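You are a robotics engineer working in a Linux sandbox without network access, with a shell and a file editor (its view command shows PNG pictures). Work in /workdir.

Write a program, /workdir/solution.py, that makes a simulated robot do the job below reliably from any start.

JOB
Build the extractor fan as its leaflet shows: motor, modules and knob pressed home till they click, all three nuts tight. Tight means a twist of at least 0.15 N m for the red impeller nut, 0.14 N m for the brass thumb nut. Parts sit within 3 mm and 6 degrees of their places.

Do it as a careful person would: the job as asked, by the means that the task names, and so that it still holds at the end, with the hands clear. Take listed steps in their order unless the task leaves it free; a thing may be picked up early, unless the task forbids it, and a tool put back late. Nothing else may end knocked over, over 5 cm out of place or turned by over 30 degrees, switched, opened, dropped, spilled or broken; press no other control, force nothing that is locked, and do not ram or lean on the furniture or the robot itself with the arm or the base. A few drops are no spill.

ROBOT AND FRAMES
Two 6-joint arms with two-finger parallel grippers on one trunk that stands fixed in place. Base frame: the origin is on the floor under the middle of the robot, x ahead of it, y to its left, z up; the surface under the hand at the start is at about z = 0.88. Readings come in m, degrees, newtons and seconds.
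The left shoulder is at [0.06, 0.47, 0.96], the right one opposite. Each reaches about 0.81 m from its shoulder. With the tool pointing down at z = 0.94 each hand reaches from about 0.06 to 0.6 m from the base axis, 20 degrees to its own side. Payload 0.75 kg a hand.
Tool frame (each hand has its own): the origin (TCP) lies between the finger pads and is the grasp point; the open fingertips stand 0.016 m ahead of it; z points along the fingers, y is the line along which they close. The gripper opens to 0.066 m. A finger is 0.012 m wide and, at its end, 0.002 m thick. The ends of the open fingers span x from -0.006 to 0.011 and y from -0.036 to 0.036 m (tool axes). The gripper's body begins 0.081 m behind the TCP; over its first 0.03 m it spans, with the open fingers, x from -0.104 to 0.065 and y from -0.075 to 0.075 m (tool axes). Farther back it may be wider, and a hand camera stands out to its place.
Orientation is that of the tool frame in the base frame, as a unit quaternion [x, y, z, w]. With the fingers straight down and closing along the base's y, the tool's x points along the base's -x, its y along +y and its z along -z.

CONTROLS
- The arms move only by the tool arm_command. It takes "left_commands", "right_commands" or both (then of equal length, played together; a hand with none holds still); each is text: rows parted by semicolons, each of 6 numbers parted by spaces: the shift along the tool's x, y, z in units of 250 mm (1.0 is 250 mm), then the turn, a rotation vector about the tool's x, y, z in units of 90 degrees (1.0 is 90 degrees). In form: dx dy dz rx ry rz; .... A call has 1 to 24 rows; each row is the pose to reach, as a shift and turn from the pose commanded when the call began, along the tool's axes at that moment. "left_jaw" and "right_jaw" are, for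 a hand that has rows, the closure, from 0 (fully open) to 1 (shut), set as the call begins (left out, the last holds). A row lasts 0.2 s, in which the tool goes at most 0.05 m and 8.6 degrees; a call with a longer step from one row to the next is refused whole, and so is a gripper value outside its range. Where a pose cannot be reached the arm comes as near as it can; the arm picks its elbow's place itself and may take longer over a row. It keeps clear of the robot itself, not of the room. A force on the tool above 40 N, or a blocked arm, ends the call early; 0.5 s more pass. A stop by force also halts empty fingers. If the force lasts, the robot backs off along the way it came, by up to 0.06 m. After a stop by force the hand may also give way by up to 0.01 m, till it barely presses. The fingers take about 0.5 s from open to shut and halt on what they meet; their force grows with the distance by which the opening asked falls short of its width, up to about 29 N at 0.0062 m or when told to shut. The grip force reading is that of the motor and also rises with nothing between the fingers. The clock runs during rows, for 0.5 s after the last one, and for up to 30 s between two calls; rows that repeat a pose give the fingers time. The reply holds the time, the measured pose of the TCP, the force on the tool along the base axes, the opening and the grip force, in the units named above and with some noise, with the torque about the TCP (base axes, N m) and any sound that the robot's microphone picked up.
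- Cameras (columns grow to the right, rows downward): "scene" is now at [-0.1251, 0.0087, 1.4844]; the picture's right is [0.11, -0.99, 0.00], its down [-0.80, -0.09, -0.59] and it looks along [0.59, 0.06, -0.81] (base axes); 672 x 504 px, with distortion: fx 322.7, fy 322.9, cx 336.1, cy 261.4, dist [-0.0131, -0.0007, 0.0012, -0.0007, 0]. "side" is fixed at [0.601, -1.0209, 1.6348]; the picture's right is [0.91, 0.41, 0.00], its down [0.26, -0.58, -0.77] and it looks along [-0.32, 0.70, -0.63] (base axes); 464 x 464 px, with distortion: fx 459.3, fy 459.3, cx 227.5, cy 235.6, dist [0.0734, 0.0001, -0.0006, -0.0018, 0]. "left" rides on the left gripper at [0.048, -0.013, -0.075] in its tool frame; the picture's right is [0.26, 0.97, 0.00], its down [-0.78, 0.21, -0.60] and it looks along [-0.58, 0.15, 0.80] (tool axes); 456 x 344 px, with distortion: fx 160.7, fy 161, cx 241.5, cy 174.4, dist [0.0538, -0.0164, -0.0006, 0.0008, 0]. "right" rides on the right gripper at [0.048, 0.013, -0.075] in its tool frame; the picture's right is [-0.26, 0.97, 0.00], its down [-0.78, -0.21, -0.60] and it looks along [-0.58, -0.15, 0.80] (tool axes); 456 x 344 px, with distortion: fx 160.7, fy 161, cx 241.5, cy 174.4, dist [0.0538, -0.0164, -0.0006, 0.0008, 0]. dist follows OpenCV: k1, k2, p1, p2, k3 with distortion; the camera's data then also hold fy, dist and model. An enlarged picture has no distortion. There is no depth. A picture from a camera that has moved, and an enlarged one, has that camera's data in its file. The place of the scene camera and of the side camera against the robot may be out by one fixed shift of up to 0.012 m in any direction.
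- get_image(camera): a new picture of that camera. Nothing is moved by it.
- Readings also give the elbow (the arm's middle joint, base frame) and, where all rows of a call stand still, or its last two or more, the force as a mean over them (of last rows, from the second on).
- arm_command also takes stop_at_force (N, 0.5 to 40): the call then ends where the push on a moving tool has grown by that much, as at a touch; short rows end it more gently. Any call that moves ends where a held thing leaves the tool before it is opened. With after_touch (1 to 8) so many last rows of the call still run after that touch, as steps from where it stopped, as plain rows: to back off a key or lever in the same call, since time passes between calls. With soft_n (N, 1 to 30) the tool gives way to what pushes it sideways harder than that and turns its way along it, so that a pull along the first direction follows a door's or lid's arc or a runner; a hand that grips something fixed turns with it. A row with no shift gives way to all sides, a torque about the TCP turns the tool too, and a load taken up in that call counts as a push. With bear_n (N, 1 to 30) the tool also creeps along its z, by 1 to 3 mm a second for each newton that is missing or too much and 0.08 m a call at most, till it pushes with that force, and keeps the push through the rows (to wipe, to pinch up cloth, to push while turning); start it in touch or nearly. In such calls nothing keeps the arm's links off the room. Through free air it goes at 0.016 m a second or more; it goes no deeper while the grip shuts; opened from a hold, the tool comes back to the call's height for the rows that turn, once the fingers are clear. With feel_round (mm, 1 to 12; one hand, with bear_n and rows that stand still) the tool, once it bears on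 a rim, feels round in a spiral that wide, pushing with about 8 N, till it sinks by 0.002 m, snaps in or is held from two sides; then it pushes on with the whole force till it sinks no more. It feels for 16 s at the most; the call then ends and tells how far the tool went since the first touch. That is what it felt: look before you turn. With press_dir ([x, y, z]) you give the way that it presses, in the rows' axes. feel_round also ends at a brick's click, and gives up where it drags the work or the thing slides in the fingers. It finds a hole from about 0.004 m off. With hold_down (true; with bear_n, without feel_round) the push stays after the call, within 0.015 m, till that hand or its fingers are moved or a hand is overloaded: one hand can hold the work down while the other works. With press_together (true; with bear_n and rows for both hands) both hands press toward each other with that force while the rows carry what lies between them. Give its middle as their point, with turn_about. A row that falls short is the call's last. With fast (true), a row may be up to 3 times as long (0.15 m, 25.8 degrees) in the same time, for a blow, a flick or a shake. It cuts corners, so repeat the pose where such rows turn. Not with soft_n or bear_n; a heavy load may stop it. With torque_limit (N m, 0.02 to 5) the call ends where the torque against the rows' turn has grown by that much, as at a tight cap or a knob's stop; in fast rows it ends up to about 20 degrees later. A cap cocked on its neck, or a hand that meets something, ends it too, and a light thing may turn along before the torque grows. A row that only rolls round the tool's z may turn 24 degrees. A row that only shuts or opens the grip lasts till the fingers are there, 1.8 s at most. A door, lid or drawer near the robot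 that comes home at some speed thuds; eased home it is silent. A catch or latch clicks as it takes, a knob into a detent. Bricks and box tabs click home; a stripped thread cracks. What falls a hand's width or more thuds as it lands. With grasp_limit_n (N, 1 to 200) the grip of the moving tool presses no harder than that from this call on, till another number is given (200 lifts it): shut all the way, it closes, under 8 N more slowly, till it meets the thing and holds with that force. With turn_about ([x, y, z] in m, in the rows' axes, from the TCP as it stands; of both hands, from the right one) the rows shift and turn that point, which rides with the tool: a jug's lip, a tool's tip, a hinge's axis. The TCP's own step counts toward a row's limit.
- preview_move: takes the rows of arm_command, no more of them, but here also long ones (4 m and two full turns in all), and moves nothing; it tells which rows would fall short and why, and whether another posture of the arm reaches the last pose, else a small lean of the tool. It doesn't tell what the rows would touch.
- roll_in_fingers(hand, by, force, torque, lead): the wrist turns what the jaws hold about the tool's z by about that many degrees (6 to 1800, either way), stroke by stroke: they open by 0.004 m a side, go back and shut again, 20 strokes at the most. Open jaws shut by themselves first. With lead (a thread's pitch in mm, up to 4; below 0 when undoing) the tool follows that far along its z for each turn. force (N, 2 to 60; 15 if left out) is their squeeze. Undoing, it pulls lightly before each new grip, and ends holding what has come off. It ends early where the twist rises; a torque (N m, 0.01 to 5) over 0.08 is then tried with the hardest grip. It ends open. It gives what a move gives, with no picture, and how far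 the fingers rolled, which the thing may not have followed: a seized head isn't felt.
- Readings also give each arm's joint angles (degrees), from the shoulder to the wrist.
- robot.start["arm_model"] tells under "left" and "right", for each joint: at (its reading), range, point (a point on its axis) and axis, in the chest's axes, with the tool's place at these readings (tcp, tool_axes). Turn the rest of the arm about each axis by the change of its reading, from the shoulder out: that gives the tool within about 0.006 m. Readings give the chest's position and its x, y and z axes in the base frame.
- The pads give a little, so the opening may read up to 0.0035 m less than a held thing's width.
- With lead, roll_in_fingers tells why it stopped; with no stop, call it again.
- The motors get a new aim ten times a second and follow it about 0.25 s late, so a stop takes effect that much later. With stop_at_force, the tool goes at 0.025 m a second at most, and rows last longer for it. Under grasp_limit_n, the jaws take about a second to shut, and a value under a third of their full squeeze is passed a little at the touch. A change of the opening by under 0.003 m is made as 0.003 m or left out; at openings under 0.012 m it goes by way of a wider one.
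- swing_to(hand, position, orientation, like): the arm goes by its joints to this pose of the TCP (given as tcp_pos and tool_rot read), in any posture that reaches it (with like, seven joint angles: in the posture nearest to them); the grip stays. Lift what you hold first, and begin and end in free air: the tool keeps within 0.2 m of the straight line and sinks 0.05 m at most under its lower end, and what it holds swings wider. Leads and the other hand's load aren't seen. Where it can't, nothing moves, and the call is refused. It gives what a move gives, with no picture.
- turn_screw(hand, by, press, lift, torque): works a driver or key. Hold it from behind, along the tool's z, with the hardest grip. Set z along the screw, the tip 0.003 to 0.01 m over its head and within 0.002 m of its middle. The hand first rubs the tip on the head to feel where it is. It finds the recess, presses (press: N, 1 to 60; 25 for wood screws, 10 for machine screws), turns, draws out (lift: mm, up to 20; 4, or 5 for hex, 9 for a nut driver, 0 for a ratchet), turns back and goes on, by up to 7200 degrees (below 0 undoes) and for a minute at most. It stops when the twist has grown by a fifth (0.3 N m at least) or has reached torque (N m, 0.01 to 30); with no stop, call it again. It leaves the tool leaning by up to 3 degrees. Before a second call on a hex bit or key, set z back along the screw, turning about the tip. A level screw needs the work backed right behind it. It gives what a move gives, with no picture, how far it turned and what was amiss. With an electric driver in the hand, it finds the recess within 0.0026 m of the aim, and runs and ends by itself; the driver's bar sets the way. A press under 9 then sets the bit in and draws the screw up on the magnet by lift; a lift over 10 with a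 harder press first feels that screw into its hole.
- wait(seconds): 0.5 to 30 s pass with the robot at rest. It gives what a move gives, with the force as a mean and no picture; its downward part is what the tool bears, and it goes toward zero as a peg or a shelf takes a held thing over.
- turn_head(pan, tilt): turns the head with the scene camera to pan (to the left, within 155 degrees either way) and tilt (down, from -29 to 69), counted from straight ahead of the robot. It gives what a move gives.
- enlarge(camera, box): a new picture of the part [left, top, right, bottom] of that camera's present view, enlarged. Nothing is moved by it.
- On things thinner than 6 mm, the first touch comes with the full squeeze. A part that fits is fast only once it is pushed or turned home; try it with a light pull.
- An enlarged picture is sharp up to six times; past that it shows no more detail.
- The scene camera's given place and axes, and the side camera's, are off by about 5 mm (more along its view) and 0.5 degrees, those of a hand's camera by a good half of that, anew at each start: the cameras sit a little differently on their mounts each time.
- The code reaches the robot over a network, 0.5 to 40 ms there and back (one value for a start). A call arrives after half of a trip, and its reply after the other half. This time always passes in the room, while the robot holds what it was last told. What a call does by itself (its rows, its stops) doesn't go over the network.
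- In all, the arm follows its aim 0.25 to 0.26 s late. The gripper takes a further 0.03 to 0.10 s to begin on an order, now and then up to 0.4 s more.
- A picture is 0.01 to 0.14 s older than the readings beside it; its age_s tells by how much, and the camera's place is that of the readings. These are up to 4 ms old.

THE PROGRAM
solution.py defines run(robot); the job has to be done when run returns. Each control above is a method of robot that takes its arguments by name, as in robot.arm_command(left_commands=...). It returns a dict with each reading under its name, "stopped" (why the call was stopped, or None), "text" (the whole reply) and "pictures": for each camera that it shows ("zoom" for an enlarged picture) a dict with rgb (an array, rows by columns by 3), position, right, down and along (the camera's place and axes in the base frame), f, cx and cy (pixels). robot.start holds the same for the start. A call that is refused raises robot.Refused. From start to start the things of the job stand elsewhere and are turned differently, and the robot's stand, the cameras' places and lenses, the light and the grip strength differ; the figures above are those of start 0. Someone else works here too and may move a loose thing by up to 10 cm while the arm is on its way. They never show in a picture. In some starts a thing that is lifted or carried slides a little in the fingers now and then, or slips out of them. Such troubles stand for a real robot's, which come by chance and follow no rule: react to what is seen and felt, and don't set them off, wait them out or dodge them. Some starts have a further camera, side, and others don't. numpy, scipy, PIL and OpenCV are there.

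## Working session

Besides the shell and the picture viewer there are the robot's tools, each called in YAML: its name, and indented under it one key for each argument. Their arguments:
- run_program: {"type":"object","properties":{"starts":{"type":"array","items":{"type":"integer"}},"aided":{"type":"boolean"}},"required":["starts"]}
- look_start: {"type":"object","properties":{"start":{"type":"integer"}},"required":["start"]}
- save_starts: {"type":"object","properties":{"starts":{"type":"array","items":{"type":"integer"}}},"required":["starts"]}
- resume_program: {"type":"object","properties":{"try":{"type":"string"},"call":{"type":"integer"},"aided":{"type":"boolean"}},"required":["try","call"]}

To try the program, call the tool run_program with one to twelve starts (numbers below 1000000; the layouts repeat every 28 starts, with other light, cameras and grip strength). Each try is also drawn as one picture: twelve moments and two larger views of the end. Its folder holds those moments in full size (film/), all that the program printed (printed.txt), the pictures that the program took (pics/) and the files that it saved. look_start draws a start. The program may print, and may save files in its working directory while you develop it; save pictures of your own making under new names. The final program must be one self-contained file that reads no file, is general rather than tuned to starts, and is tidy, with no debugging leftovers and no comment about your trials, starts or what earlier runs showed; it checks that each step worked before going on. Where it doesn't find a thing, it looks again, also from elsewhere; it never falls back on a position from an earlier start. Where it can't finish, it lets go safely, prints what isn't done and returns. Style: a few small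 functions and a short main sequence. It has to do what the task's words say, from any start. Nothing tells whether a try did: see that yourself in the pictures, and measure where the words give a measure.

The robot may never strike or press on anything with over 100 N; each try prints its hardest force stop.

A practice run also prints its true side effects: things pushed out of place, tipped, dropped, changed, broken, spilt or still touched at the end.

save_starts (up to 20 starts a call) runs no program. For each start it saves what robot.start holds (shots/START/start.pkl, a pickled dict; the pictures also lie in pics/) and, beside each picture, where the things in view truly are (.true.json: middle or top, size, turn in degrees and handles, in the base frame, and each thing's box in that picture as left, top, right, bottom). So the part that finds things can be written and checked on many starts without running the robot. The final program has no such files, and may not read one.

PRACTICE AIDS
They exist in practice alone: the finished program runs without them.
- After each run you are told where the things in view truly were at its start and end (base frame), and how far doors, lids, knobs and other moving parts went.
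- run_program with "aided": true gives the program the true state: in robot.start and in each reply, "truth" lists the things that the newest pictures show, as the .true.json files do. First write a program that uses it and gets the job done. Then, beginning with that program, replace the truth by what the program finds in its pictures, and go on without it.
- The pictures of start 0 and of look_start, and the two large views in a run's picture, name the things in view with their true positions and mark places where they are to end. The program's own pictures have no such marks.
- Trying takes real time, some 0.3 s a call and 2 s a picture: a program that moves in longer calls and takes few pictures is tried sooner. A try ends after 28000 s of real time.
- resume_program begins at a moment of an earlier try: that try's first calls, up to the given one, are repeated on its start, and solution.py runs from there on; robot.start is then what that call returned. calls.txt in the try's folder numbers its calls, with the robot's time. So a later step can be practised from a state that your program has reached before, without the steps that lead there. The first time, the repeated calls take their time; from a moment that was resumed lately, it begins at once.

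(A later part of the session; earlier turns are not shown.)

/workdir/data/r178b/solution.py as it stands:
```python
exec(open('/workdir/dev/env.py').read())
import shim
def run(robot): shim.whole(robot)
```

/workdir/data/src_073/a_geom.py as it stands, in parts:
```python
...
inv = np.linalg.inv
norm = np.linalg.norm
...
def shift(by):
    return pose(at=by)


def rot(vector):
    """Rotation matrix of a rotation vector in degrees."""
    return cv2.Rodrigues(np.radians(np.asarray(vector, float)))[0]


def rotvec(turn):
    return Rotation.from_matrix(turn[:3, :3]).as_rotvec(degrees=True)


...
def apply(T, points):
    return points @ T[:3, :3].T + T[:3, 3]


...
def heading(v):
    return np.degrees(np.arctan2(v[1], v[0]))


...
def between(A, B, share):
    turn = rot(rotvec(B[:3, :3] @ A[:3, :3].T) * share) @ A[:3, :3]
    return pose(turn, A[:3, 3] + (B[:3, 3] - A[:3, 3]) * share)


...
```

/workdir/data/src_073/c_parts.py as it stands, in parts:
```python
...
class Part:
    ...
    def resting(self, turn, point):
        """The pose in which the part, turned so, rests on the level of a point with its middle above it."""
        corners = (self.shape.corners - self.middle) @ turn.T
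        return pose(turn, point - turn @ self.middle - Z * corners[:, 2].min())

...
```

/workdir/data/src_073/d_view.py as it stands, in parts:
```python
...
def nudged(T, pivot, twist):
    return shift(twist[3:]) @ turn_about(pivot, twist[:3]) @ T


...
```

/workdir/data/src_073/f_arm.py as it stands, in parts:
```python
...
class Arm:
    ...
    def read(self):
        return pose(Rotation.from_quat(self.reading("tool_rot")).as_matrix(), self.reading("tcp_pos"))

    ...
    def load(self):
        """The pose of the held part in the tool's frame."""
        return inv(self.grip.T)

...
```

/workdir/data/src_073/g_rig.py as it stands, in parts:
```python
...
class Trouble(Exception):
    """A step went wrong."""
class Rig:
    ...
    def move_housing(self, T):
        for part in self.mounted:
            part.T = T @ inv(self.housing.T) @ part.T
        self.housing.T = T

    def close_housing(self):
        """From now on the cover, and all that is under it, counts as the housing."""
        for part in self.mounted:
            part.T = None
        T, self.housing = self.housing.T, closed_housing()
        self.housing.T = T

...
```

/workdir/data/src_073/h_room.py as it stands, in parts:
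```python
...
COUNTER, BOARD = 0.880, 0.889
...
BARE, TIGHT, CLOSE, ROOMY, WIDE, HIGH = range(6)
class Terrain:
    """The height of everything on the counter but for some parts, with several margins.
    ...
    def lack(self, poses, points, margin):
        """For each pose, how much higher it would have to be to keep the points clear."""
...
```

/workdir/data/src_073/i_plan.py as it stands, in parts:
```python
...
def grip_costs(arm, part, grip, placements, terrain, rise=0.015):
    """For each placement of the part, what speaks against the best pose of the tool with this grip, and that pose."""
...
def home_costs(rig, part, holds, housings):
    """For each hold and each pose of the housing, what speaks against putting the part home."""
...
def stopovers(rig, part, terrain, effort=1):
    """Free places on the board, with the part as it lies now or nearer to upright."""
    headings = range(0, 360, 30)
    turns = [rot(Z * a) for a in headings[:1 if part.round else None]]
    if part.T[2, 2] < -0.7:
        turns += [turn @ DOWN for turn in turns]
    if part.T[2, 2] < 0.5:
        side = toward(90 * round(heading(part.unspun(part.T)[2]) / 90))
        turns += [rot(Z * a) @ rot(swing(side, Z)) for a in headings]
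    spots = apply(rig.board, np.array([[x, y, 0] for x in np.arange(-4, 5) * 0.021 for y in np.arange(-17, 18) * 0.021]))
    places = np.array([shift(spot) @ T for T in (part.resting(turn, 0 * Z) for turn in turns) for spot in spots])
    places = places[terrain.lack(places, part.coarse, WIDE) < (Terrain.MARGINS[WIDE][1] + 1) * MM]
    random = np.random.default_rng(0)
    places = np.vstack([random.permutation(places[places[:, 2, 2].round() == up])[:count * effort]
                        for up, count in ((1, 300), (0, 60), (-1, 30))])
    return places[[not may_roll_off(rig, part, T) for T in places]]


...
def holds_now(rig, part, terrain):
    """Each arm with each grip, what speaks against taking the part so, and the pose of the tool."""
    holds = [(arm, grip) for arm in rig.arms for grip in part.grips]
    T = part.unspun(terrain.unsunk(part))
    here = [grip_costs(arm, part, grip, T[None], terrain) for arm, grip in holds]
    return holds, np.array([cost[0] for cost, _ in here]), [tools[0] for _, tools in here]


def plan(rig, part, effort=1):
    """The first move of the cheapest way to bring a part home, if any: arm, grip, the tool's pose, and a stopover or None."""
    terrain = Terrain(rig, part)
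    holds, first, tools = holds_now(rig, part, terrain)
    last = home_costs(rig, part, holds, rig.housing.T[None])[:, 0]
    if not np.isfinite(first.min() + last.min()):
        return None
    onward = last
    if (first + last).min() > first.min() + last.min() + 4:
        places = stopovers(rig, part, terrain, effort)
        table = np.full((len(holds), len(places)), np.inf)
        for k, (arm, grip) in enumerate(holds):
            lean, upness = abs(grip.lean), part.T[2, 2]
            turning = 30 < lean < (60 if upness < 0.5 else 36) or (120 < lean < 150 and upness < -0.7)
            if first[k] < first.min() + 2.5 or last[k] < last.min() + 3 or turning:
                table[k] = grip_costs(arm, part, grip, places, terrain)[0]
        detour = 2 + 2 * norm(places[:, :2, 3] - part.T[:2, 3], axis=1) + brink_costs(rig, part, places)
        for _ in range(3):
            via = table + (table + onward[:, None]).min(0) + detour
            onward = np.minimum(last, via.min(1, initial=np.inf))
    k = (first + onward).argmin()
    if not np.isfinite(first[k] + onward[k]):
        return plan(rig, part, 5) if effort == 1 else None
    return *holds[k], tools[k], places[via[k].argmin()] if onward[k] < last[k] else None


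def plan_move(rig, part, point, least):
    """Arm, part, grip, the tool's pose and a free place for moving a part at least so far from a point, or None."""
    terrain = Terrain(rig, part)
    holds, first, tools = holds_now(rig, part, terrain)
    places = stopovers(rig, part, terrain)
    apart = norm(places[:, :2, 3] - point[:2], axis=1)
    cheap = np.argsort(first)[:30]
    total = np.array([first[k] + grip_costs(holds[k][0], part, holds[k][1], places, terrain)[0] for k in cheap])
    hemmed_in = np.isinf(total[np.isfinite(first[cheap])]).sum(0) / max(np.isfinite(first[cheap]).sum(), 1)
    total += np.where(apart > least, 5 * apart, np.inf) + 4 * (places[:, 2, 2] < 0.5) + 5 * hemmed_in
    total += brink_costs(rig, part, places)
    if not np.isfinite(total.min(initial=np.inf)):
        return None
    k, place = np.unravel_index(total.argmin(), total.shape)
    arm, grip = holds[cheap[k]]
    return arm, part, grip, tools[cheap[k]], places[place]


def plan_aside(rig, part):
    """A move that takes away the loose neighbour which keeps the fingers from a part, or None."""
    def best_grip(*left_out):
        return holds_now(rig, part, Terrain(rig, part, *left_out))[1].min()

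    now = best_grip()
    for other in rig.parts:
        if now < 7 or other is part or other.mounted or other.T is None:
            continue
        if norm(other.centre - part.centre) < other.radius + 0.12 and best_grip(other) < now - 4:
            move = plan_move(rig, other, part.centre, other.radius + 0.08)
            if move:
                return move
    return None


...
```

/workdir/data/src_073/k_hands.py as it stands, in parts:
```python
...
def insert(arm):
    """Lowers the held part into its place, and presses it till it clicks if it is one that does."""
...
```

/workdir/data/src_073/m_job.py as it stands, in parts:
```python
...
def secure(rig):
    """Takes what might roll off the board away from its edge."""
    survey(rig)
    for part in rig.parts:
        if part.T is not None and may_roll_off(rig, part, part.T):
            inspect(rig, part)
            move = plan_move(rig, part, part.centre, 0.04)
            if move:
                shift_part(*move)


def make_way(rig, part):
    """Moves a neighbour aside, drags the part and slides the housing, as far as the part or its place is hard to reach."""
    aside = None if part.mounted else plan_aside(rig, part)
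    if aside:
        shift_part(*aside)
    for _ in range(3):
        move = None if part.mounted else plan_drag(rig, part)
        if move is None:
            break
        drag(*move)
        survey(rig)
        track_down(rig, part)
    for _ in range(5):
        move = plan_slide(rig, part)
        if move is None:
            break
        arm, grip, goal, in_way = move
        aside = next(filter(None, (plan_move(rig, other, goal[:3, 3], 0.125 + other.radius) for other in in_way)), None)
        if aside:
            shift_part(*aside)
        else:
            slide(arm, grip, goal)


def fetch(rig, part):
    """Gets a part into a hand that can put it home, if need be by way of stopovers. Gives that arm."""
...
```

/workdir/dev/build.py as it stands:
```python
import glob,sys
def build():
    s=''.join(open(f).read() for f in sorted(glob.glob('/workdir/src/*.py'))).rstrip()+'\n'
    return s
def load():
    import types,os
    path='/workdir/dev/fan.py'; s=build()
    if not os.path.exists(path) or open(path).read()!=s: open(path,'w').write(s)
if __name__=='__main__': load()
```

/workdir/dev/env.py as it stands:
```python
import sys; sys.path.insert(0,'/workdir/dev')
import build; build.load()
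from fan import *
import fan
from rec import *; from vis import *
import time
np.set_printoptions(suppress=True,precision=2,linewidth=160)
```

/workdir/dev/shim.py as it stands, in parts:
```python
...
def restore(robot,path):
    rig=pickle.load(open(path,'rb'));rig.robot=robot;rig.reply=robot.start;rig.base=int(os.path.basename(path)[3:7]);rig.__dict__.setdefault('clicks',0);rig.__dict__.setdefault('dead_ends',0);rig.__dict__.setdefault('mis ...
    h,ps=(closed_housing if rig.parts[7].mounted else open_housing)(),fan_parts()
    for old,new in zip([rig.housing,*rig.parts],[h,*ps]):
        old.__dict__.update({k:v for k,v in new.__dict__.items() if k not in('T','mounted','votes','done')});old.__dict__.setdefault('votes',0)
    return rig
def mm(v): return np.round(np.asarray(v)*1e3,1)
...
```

```bash
cd /workdir; python - <<'E'
def sub(f,a,b):
    s=open('src/'+f).read();assert s.count(a)==1,(f,a);open('src/'+f,'w').write(s.replace(a,b))
sub('i_plan.py','''def plan_move(rig, part, point, least):
    """Arm, part, grip, the tool's pose and a free place for moving a part at least so far from a point, or None."""''','''def plan_move(rig, part, points, least):
    """Arm, part, grip, the tool's pose and a free place for moving a part at least so far from some points, or None."""''')
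sub('i_plan.py','''    apart = norm(places[:, :2, 3] - point[:2], axis=1)
''','''    apart = np.min([norm(places[:, :2, 3] - point[:2], axis=1) for point in points], 0)
''')
sub('i_plan.py','plan_move(rig, other, part.centre, other.radius + 0.08)','plan_move(rig, other, [part.centre], other.radius + 0.08)')
sub('i_plan.py','default_rng(0)','default_rng(rig.dead_ends)')
sub('m_job.py','plan_move(rig, part, part.centre, 0.04)','plan_move(rig, part, [part.centre], 0.04)')
sub('m_job.py','''        aside = next(filter(None, (plan_move(rig, other, goal[:3, 3], 0.125 + other.radius) for other in in_way)), None)
''','''        track = np.linspace(rig.housing.T[:3, 3], goal[:3, 3], 9)
        aside = next(filter(None, (plan_move(rig, other, track, 0.125 + other.radius) for other in in_way)), None)
''')
E
cat > dev/stress.py <<'E'
"stress.py seed0 seed1: offline planning on perturbed layouts"
import sys,os;os.environ['OMP_NUM_THREADS']=os.environ['OPENBLAS_NUM_THREADS']='1'
exec(open('/workdir/dev/env.py').read())
import shim,collections
cv2.setNumThreads(1)
CK=collections.defaultdict(list)
for r in sorted(glob.glob('/workdir/runs/*_start*')):
    c=sorted(glob.glob(r+'/ck_00*.pkl'))
    if c and int(os.path.basename(r)[:3])>=50 and int(os.path.basename(c[0])[3:7])<75: CK[int(r.split('start')[1])%28].append(c[0])
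out=[];rng=None;cur=None
def slide(arm,grip,goal):
    rig=arm.rig;out.append('[%s %s %d]'%(arm.side[0],shim.mm((goal-rig.housing.T)[:2,3]).astype(int),rotvec(goal@inv(rig.housing.T))[2].round()))
    for p in rig.parts:
        if not p.mounted and p.T is not None:
            pts=apply(p.T,p.coarse);r=[(abs(apply(inv(between(rig.housing.T,goal,s)),pts)[:,:2])-[.09,.065]).max(1).min() for s in np.linspace(0,1,9)]
            if min(r)<min(r[0]-.003,-.003): out.append('PUSH:%s:%d'%(p.name[:4],-min(r)*1e3))
    rig.move_housing(nudged(goal,goal[:3,3],np.r_[0,0,rng.normal()*2,rng.normal(size=2)*.004,0]))
def toss(rig,part,at,spread,turn):
    t=Terrain(rig,part)
    for _ in range(200):
        c=at+[*rng.uniform(-spread,spread,2),0];b=apply(inv(rig.board),c)
        if not(-.1<b[0]<.2 and abs(b[1])<.37): continue
        c[2]=BOARD if b[0]<.11 else COUNTER
        if part.radius>.04 and b[0]>.08: continue
        T=part.resting(turn,c)
        if t.lack(T[None],part.skin,CLOSE)[0]<.0025: part.T=T;return True
def pick(arm,part,grip,tool):
    out.append(('{%s}'%part.name[:4] if part is not cur else '')+'%s%d'%(arm.side[0],grip.lean));arm.part=part
    if rng.random()<.05:
        tilt=rng.choice([0,90,180]) if part.radius<.025 else rng.choice([0,90]) if part.fixing=='click' else 0
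        if part.name in('motor',): tilt=0
        toss(arm.rig,part,part.centre,.07,rot(Z*rng.uniform(0,360))@rot(X*tilt));out.append('drop');raise Trouble('drop')
def set_down(arm,T): arm.part.T=nudged(T,T[:3,3],np.r_[rng.normal(size=3)*.7,rng.normal(size=3)*[.002,.002,.001]])
def drag(arm,part,turn,way): out.append('<drag>');part.T=shift(way*.85)@part.T
fan.drag,fan.slide,fan.pick,fan.set_down=drag,slide,pick,set_down
fan.survey=fan.inspect=fan.track_down=lambda *a:0
def setup(seed):
    global rng
    rng=np.random.default_rng(seed);lay=sorted(CK)[seed%len(CK)];f=CK[lay][rng.integers(len(CK[lay]))]
    class R: start=None
    reply=pickle.load(open(f,'rb')).reply;rig=shim.restore(R,f);rig.reply=reply;rig.mishaps=[]
    for p in rig.parts:
        if p.T is not None:
            p.T=shift([*rng.normal(size=2)*.002,0])@p.T
            if rng.random()<.12 and min(abs(p.T[2,2]),1-abs(p.T[2,2]))<.05: toss(rig,p,p.centre,.07,rot(Z*rng.uniform(-30,30))@p.T[:3,:3])
    return rig,lay
def one(seed):
    global cur
    rig,lay=setup(seed);out.clear();t0=time.time();cur=None;worst=0
    with suppress(Trouble): fan.secure(rig)
    for cur in rig.parts:
        p=cur;out.append('| '+p.name[:4]+':')
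        if p.T is not None:
            for k in range(15):
                if k==3: rig.robot=None;pickle.dump(rig,open(f'/workdir/data/stress/ck_0000_{seed}_{p.name[:4].strip()}.pkl','wb'))
                try: fan.make_way(rig,p);fan.fetch(rig,p);break
                except (Trouble,ValueError) as e: out.append('X' if str(e)!='drop' else '');isinstance(e,ValueError) and out.append('VE:'+str(e)[:40])
            else: out.append('FAIL')
        worst=max(worst,rig.dead_ends);rig.dead_ends=0
        p.mounted=p.done=True;p.T=rig.housing.T@p.home
        if p.name=='cover': rig.close_housing()
    print(seed,'L%d'%lay,'dead',worst,'%.0fs'%(time.time()-t0),' '.join(' '.join(out).split()),flush=True)
if __name__=='__main__':
    for s in range(int(sys.argv[1]),int(sys.argv[2])): one(s)
E
mkdir -p data/stress; (timeout 500 python dev/stress.py 0 60 > data/stress/a.txt 2>&1 &) ; sleep 3; timeout 500 python dev/stress.py 100 160 > data/stress/b.txt 2>&1; cat data/stress/[ab].txt | cut -c1-18 | tr '\n' ';'; grep -h "X\|PUSH\|Error" data/stress/[ab].txt | cut -c1-600
```

```text
0 L0 dead 0 48s | ;1 L1 dead 0 69s | ;2 L2 dead 0 43s | ;3 L3 dead 0 57s {m;4 L4 dead 0 58s | ;5 L5 dead 0 34s | ;6 L6 dead 0 67s {m;7 L7 dead 0 57s | ;8 L8 dead 0 55s | ;100 L19 dead 0 57s;101 L20 dead 3 61s;102 L21 dead 0 60s;103 L22 dead 0 68s;104 L23 dead 0 64s;105 L24 dead 0 74s;106 L25 dead 0 62s;101 L20 dead 3 61s | duct: r34 | moto: r-54 l-12 | impe: [r [ 0 -160] 0] r12 | red : X X X <drag> [r [-15 -40] 0] r-46 r0 drop r-146 l90 l-40 r0 | humi: r54 r-12 | capa: l40 r-12 | time: l-34 r-12 | cove: l12 r-24 | bras: r12 r0 | bras: r0 | knob: [r [-30 120] 0] r-24
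```

```bash
cd /workdir; (nohup timeout 2400 python dev/stress.py 9 100 >> data/stress/a.txt 2>&1 &) ; sleep 4; (nohup timeout 2400 python dev/stress.py 107 200 >> data/stress/b.txt 2>&1 &) ; sleep 4
cat dev/rec.py | cut -c1-200 | head -40
python - <<'E'
import glob,pickle,os,sys,numpy as np
sys.path.insert(0,'dev')
import rec
for r in sorted(glob.glob('runs/0[5-7]*_start*')):
    if int(r[5:8])<57 or not os.path.exists(r+'/log.pkl'): continue
    try: d,log=rec.load(r)
    except Exception as e: print(r,e);continue
    tr=[(n,np.array(t['centre'][:2]),t['yaw']) for n,name,kw,rep,_ in log for t in (rep.get('truth') or []) if t['name']=='fan leaflet']
    if not tr: continue
    ev=[(a[0],b[0],np.round((b[1]-a[1])*1e3).astype(int).tolist()) for a,b in zip(tr,tr[1:]) if np.linalg.norm(b[1]-a[1])>.0025]
    print(r[5:],'L%d'%(int(r.split('start')[1])%28),tr[0][1],tr[0][2],ev)
E
```

```text
"""Development recorder: logs each call and reply (no pixels) to log.pkl."""
import pickle, time, sys, os, json, glob
import numpy as np
class Rec:
    def __init__(s, robot):
        s._r=robot; s.start=robot.start; s.Refused=robot.Refused; s.n=0; s._f=open('log.pkl','wb'); s._t0=time.time()
        s._dump('start',{},robot.start)
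    def _dump(s,name,kw,r):
        q={k:v for k,v in r.items() if k!='pictures'}
        q['pictures']={c:{k:v for k,v in p.items() if k!='rgb'} for c,p in r.get('pictures',{}).items()}
        pickle.dump((s.n,name,kw,q,time.time()-s._t0),s._f); s._f.flush()
    def __getattr__(s,name):
        def call(**kw):
            s.n+=1
            try: r=getattr(s._r,name)(**kw)
            except s.Refused as e:
                s._dump(name,kw,{'refused':str(e)}); raise
            s._dump(name,kw,r); return r
        return call
def load(run):
    d=glob.glob(f'/workdir/runs/{run:03d}_*')[0] if isinstance(run,int) else run
    out=[]
    with open(d+'/log.pkl','rb') as f:
        while True:
            try: out.append(pickle.load(f))
            except EOFError: break
    return d,out
def picture(path):
    from PIL import Image
    p=json.load(open(path[:-4]+'.json'))
    p={k:(np.array(v) if isinstance(v,list) else v) for k,v in p.items()}
    p['rgb']=np.array(Image.open(path).convert('RGB'))
    return p
def shots(run):
    """[(call, file, last readings, reply)] of all pictures a run took."""
    d,log=load(run)
    files=sorted((f for f in glob.glob(d+'/pics/*.png') if int(os.path.basename(f).split('_')[0])>0),key=lambda f:int(os.path.basename(f).split('_')[0]))
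    calls=[];last=None
    for n,name,kw,r,t in log:
        if 'clock' in r: last=r
063_start0 L0 [ 0.334 -0.605] -90.0 []
063_start143 L3 [ 0.384 -0.655] -90.0 []
063_start145 L5 [ 0.328 -0.605] -88.0 []
063_start147 L7 [ 0.316 -0.632] -91.0 []
063_start161 L21 [ 0.434 -0.605] -90.0 []
069_start200 L4 [ 0.471 -0.719] -89.0 []
069_start201 L5 [ 0.328 -0.605] -88.0 []
069_start202 L6 [ 0.417 -0.67 ] -90.0 []
069_start203 L7 [ 0.316 -0.632] -91.0 []
069_start204 L8 [ 0.484 -0.655] -90.0 []
069_start206 L10 [ 0.32  -0.608] -90.0 []
069_start207 L11 [ 0.484 -0.655] -90.0 []
069_start208 L12 [ 0.334 -0.605] -90.0 []
069_start209 L13 [ 0.322 -0.618] -92.0 []
069_start210 L14 [ 0.476 -0.61 ] -91.0 []
069_start211 L15 [ 0.417 -0.632] -91.0 []
071_start305 L25 [ 0.334 -0.705] -90.0 []
071_start306 L26 [ 0.482 -0.601] -91.0 []
072_start305 L25 [ 0.334 -0.705] -90.0 []
```

```bash
sleep 575; cd /workdir; cat data/stress/[ab].txt | wc -l
```

```text
35
```

```bash
sleep 575; cd /workdir; cat data/stress/[ab].txt | wc -l; grep -h " X\|PUSH\|Error" data/stress/[ab].txt | python -c "
import sys
for l in sys.stdin:
    s=l.split('|');print(s[0][:24],'|'.join(x for x in s[1:] if ' X' in x or 'PUSH' in x)[:500])"
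```

```text
53
11 L11 dead 15 80s {moto  red : [r [ 45 -180] -20] [r [-30 80] 60] X X X X X X X X X X X X X X X FAIL 
21 L21 dead 1 78s   capa: X {cove}l0 l-54 r-12 
25 L25 dead 1 57s   knob: X r-161 r-146 r34

101 L20 dead 3 61s   red : X X X <drag> [r [-15 -40] 0] r-46 r0 drop r-146 l90 l-40 r0 
119 L11 dead 15 79s {mot  red : [r [ 15 -100] 20] X X X X X X X X X X X X X X X FAIL 
122 L14 dead 0 39s {moto  red : {humi}l54 [l [-15 60] -40] PUSH:capa:16 l-34 l0 
```

```bash
cd /workdir; ls data/stress; grep -h "^11 \|^119 \|^122 " data/stress/[ab].txt | sed 's/\( X\)\+/ X*/' | cut -c1-420; cat > dev/t_dead.py <<'E'
exec(open('/workdir/dev/env.py').read())
import shim
class R: start=None
def ld(p):
    reply=pickle.load(open(p,'rb')).reply;rig=shim.restore(R,p);rig.reply=reply;return rig
for f in sys.argv[1:]:
    rig=ld(f);part=[p for p in rig.parts if not p.done][0]
    print(f,part.name,'rel',shim.mm(apply(inv(rig.board),part.centre)),'up',part.T[:3,2],'housing',shim.mm(apply(inv(rig.board),rig.housing.T[:3,3])),heading(rig.housing.T[:3,0]))
    for p in rig.parts:
        if not p.mounted and p.T is not None: print('   ',p.name,shim.mm(apply(inv(rig.board),p.centre)).astype(int),end='')
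    terrain=Terrain(rig,part);holds,first,tools=holds_now(rig,part,terrain);last=home_costs(rig,part,holds,rig.housing.T[None])[:,0]
    print();print('first',[(h[0].side[0],h[1].lean,round(c,1)) for h,c in zip(holds,first.tolist()) if np.isfinite(c)])
    print('last',[(h[0].side[0],h[1].lean,round(c,1)) for h,c in zip(holds,last.tolist()) if np.isfinite(c)])
    places=stopovers(rig,part,terrain,5);up=places[:,2,2].round();print([(u,(up==u).sum()) for u in(1,0,-1)])
    for h,c in zip(holds,first):
        if np.isfinite(c) or h[1].lean in(0,40,-40):
            t=grip_costs(h[0],part,h[1],places,terrain)[0];print(h[0].side[0],h[1].lean,'%.1f'%c,[int(np.isfinite(t[up==u]).sum()) for u in(1,0,-1)])
E
python dev/t_dead.py data/stress/ck_0000_11_red.pkl data/stress/ck_0000_119_red.pkl
```

```text
a.txt
b.txt
ck_0000_101_red.pkl
ck_0000_119_red.pkl
ck_0000_11_red.pkl
11 L11 dead 15 80s {moto}r46 | duct: r24 | moto: [r [-30 -40] 20] r-12 | impe: r-24 drop r-24 | red : [r [ 45 -180] -20] [r [-30 80] 60] X* FAIL | humi: l-54 r-24 | capa: l-40 r-12 | time: l-34 r-12 drop r-12 | cove: l12 r-24 | bras: [r [ 15 -60] -60] r-24 r0 | bras: r0 | knob: r40 r0
119 L11 dead 15 79s {moto}r34 | duct: r24 | moto: [r [ 0 -40] 60] r-12 | impe: r-24 | red : [r [ 15 -100] 20] X* FAIL | humi: l54 r-24 | capa: l-40 r-12 | time: l-24 r-24 | cove: l-24 r-12 | bras: [r [ 15 -40] 120] r0 | bras: [r [-30 -20] -40] r0 | knob: r40 r-12
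122 L14 dead 0 39s {moto}r70 | duct: r34 | moto: [l [-15 40] -60] r40 l12 | impe: r0 l-34 | red : {humi}l54 [l [-15 60] -40] PUSH:capa:16 l-34 l0 | humi: l-12 | capa: {time}l-24 l90 l54 l0 | time: l0 | cove: l-12 | bras: r0 l-34 l0 | bras: [l [ 30 -180] -60] r0 | knob: [r [ -15 -180] -20] r-12
data/stress/ck_0000_11_red.pkl red nut rel [ 147.3 -217.4    5.1] up [0.84 0.17 0.51] housing [ -10.7 -128.6    0. ] -33.31555419035506
    red nut [ 147 -217    5]    humidity module [-88 207  13]    capacitor [-96 106  11]    timer module [ 54 142  41]    cover [ 53 347  31]    brass nut [ -77 -225    7]    brass nut [-122 -305   -1]    knob [-120  -86    0]
first [('r', -90, 7.5), ('r', -70, 12.7), ('r', 70, 13.7), ('r', 90, 9.3)]
last [('r', 0, 1.5)]
[(1, np.int64(165)), (0, np.int64(0)), (-1, np.int64(0))]
l 0 inf [42, 0, 0]
l -40 inf [91, 0, 0]
l 40 inf [83, 0, 0]
r 0 inf [49, 0, 0]
r -40 inf [108, 0, 0]
r 40 inf [89, 0, 0]
r -90 7.5 [0, 0, 0]
r -70 12.7 [0, 0, 0]
r 70 13.7 [0, 0, 0]
r 90 9.3 [0, 0, 0]
data/stress/ck_0000_119_red.pkl red nut rel [ 147.9 -217.2    5.1] up [0.84 0.17 0.51] housing [  12.7 -122.1    0. ] -6.464413640225336
    red nut [ 147 -217    5]    humidity module [-87 208  13]    capacitor [-94 108  11]    timer module [-13 215  42]    cover [ 55 347  31]    brass nut [ -74 -230    7]    brass nut [-124 -303   -1]    knob [-119  -84    0]
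first [('r', -90, 7.5), ('r', -70, 12.9), ('r', 70, 13.9), ('r', 90, 8.2)]
last [('r', 0, 2.4)]
[(1, np.int64(168)), (0, np.int64(0)), (-1, np.int64(0))]
l 0 inf [28, 0, 0]
l -40 inf [88, 0, 0]
l 40 inf [79, 0, 0]
r 0 inf [54, 0, 0]
r -40 inf [113, 0, 0]
r 40 inf [93, 0, 0]
r -90 7.5 [0, 0, 0]
r -70 12.9 [0, 0, 0]
r 70 13.9 [0, 0, 0]
r 90 8.2 [0, 0, 0]
```

```bash
cd /workdir; python - <<'E'
def sub(f,a,b):
    s=open('src/'+f).read();assert s.count(a)==1,(f,a);open('src/'+f,'w').write(s.replace(a,b))
sub('i_plan.py','''    """Free places on the board, with the part as it lies now or nearer to upright."""
    headings = range(0, 360, 30)
''','''    """Free places on the board, with the part as it lies now or nearer to upright; with more effort, also farther from it."""
    headings, upness = range(0, 360, 30), part.T[2, 2] - 0.1 * (effort - 1)
''')
sub('i_plan.py','    if part.T[2, 2] < -0.7:\n','    if upness < -0.7:\n')
sub('i_plan.py','    if part.T[2, 2] < 0.5:\n','    if upness < 0.5:\n')
sub('i_plan.py','lean, upness = abs(grip.lean), part.T[2, 2]','lean, upness = abs(grip.lean), places[:, 2, 2].min(initial=1)')
E
cat > dev/t_122.py <<'E'
import sys;sys.argv=sys.argv[:1];__name__='x'
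exec(open('/workdir/dev/stress.py').read())
pm=fan.plan_move
def plan_move(rig,part,points,least):
    r=pm(rig,part,points,least)
    if r is None: print('none',part.name,holds_now(rig,part,Terrain(rig,part))[1].min(),pm(rig,part,points[-1:],least) is not None)
    return r
fan.plan_move=plan_move
for s in (122,11): one(s)
E
python dev/t_122.py | cut -c1-400
```

```text
none capacitor 4.431527993493617 False
122 L14 dead 0 56s {moto}r70 | duct: r34 | moto: [l [-15 40] -60] r40 l12 | impe: r0 l-34 | red : {humi}l54 [l [-15 60] -40] PUSH:capa:16 l-34 l0 | humi: l-12 | capa: {time}l-24 l90 l54 l0 | time: l0 | cove: l-12 | bras: r0 l-34 l0 | bras: [l [ 30 -180] -60] r0 | knob: [r [ -15 -180] -20] r-12
11 L11 dead 0 96s {moto}r46 | duct: r24 | moto: [r [-30 -40] 20] r-12 | impe: r-24 drop r-24 | red : [r [ 45 -180] -20] [r [-30 80] 60] r-90 r-40 r0 | humi: l-54 r-24 | capa: l-40 drop l-24 r-12 | time: l-34 r-12 | cove: l12 r-24 | bras: [r [ 15 -60] -60] r-12 drop r40 r0 | bras: r0 | knob: r40 r0
```

```bash
cd /workdir; pkill -f dev/stress.py; sleep 1; python - <<'E'
import sys;sys.argv=['x']
exec(open('/workdir/dev/t_dead.py').read())
for f in ('11','119'):
    rig=ld(f'data/stress/ck_0000_{f}_red.pkl');rig.dead_ends=0;r=plan(rig,rig.parts[3]);print(r and (r[1].lean,r[3][:3,2]))
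E
cat > dev/stress_sum.sh <<'E'
cd /workdir; cat data/stress/[ab].txt | wc -l; grep -h " X\|PUSH\|Error" data/stress/[ab].txt | sed 's/\( X\)\{5,\}/ X*/' | python -c "
import sys
for l in sys.stdin:
    s=l.strip().split('|');print(s[0][:24],'|'.join(x for x in s[1:] if ' X' in x or 'PUSH' in x)[:400])"
E
tail -qn1 data/stress/[ab].txt | cut -c1-10
(nohup timeout 2300 python dev/stress.py 200 300 >> data/stress/a.txt 2>&1 &) ; sleep 4; (nohup timeout 2300 python dev/stress.py 300 400 >> data/stress/b.txt 2>&1 &) ; sleep 540
```

```text
(-90, array([-0.87,  0.5 ,  0.  ]))
(-90, array([-0.5 ,  0.87,  0.  ]))
29 L2 dead
127 L19 de
```

```bash
sleep 575
```

```text
(no output)
```

```bash
sleep 575; bash /workdir/dev/stress_sum.sh
```

```text
112
11 L11 dead 15 80s {moto  red : [r [ 45 -180] -20] [r [-30 80] 60] X* FAIL 
21 L21 dead 1 78s   capa: X {cove}l0 l-54 r-12 
25 L25 dead 1 57s   knob: X r-161 r-146 r34
101 L20 dead 3 61s   red : X X X <drag> [r [-15 -40] 0] r-46 r0 drop r-146 l90 l-40 r0 
119 L11 dead 15 79s {mot  red : [r [ 15 -100] 20] X* FAIL 
122 L14 dead 0 39s {moto  red : {humi}l54 [l [-15 60] -40] PUSH:capa:16 l-34 l0 
301 L4 dead 1 49s   humi: {cove}l0 X {time}l-40 l-110 r54 r-24 
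317 L20 dead 2 61s   red : X X <drag> [r [ 0 -60] 0] r-46 r0 
```

```bash
cd /workdir; pkill -f dev/stress.py; sleep 1; cat data/stress/[ab].txt > data/stress/old.log; rm data/stress/[ab].txt; sed -i 's/rng.random()<.05/rng.random()<.18/;s/rng.random()<.12/rng.random()<.4/' dev/stress.py
(nohup timeout 2300 python dev/stress.py 400 500 >> data/stress/a.txt 2>&1 &) ; sleep 4; (nohup timeout 2300 python dev/stress.py 500 600 >> data/stress/b.txt 2>&1 &) ; sleep 560
```

```text
(no output)
```

```bash
sleep 575
```

```text
(no output)
```

```bash
sleep 575; bash /workdir/dev/stress_sum.sh
```

```text
45
```

```bash
cd /workdir; bash dev/stress_sum.sh; cat data/stress/[ab].txt | cut -c1-200 | tail -3; pgrep -fa "dev/stress.py" | head; diff -r src data/src_073
```

```text
52
524 L11 dead 0 66s {moto}r34 | duct: r24 | moto: [r [-30 -20] 20] r-12 | impe: r-24 | red : [r [ 45 -180] 0] r-90 r40 r0 | humi: l54 drop l-34 r0 | capa: l-40 r-12 | time: l-40 r-12 | cove: l-34 r-12 
525 L12 dead 0 75s | duct: r-12 | moto: r-54 drop [r [ 15 -80] 20] r0 | impe: r12 drop r12 | red : r0 | humi: l90 l-54 r0 | capa: l54 drop r40 drop l-40 drop l90 drop r-24 | time: l0 r-12 | cove: l-24
526 L13 dead 0 48s | duct: r-12 | moto: r-54 l0 | impe: r-24 | red : [r [ -15 -100] -20] r0 | humi: r90 r46 r12 | capa: l-54 drop l40 r12 | time: [r [ 0 100] 0] l-12 drop l-12 | cove: l0 | bras: r0 | 
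15940 timeout 2300 python dev/stress.py 400 500
15944 timeout 2300 python dev/stress.py 500 600
diff -r src/i_plan.py data/src_073/i_plan.py
71,72c71,72
<     """Free places on the board, with the part as it lies now or nearer to upright; with more effort, also farther from it."""
<     headings, upness = range(0, 360, 30), part.T[2, 2] - 0.1 * (effort - 1)
---
>     """Free places on the board, with the part as it lies now or nearer to upright."""
>     headings = range(0, 360, 30)
74c74
<     if upness < -0.7:
---
>     if part.T[2, 2] < -0.7:
76c76
<     if upness < 0.5:
---
>     if part.T[2, 2] < 0.5:
82c82
<     random = np.random.default_rng(rig.dead_ends)
---
>     random = np.random.default_rng(0)
114c114
<             lean, upness = abs(grip.lean), places[:, 2, 2].min(initial=1)
---
>             lean, upness = abs(grip.lean), part.T[2, 2]
128,129c128,129
< def plan_move(rig, part, points, least):
<     """Arm, part, grip, the tool's pose and a free place for moving a part at least so far from some points, or None."""
---
> def plan_move(rig, part, point, least):
>     """Arm, part, grip, the tool's pose and a free place for moving a part at least so far from a point, or None."""
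133c133
<     apart = np.min([norm(places[:, :2, 3] - point[:2], axis=1) for point in points], 0)
---
>     apart = norm(places[:, :2, 3] - point[:2], axis=1)
156c156
<             move = plan_move(rig, other, [part.centre], other.radius + 0.08)
---
>             move = plan_move(rig, other, part.centre, other.radius + 0.08)
diff -r src/m_job.py data/src_073/m_job.py
34c34
<             move = plan_move(rig, part, [part.centre], 0.04)
---
>             move = plan_move(rig, part, part.centre, 0.04)
56,57c56
<         track = np.linspace(rig.housing.T[:3, 3], goal[:3, 3], 9)
<         aside = next(filter(None, (plan_move(rig, other, track, 0.125 + other.radius) for other in in_way)), None)
---
>         aside = next(filter(None, (plan_move(rig, other, goal[:3, 3], 0.125 + other.radius) for other in in_way)), None)
```

```bash
cd /workdir; kill 15940 15944; sleep 1; python -c "import sys;sys.path.insert(0,'dev');import build;open('solution.py','w').write(build.build())"; python -c "import runpy;print(runpy.run_path('solution.py')['run'])"; cp solution.py data/solution_074.py; cp -r src data/src_074; awk 'length>132' solution.py | wc -l; grep -n "open(\|pickle\|truth" solution.py
```

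```text
<function run at 0x7ff8adad5f80>
0
```

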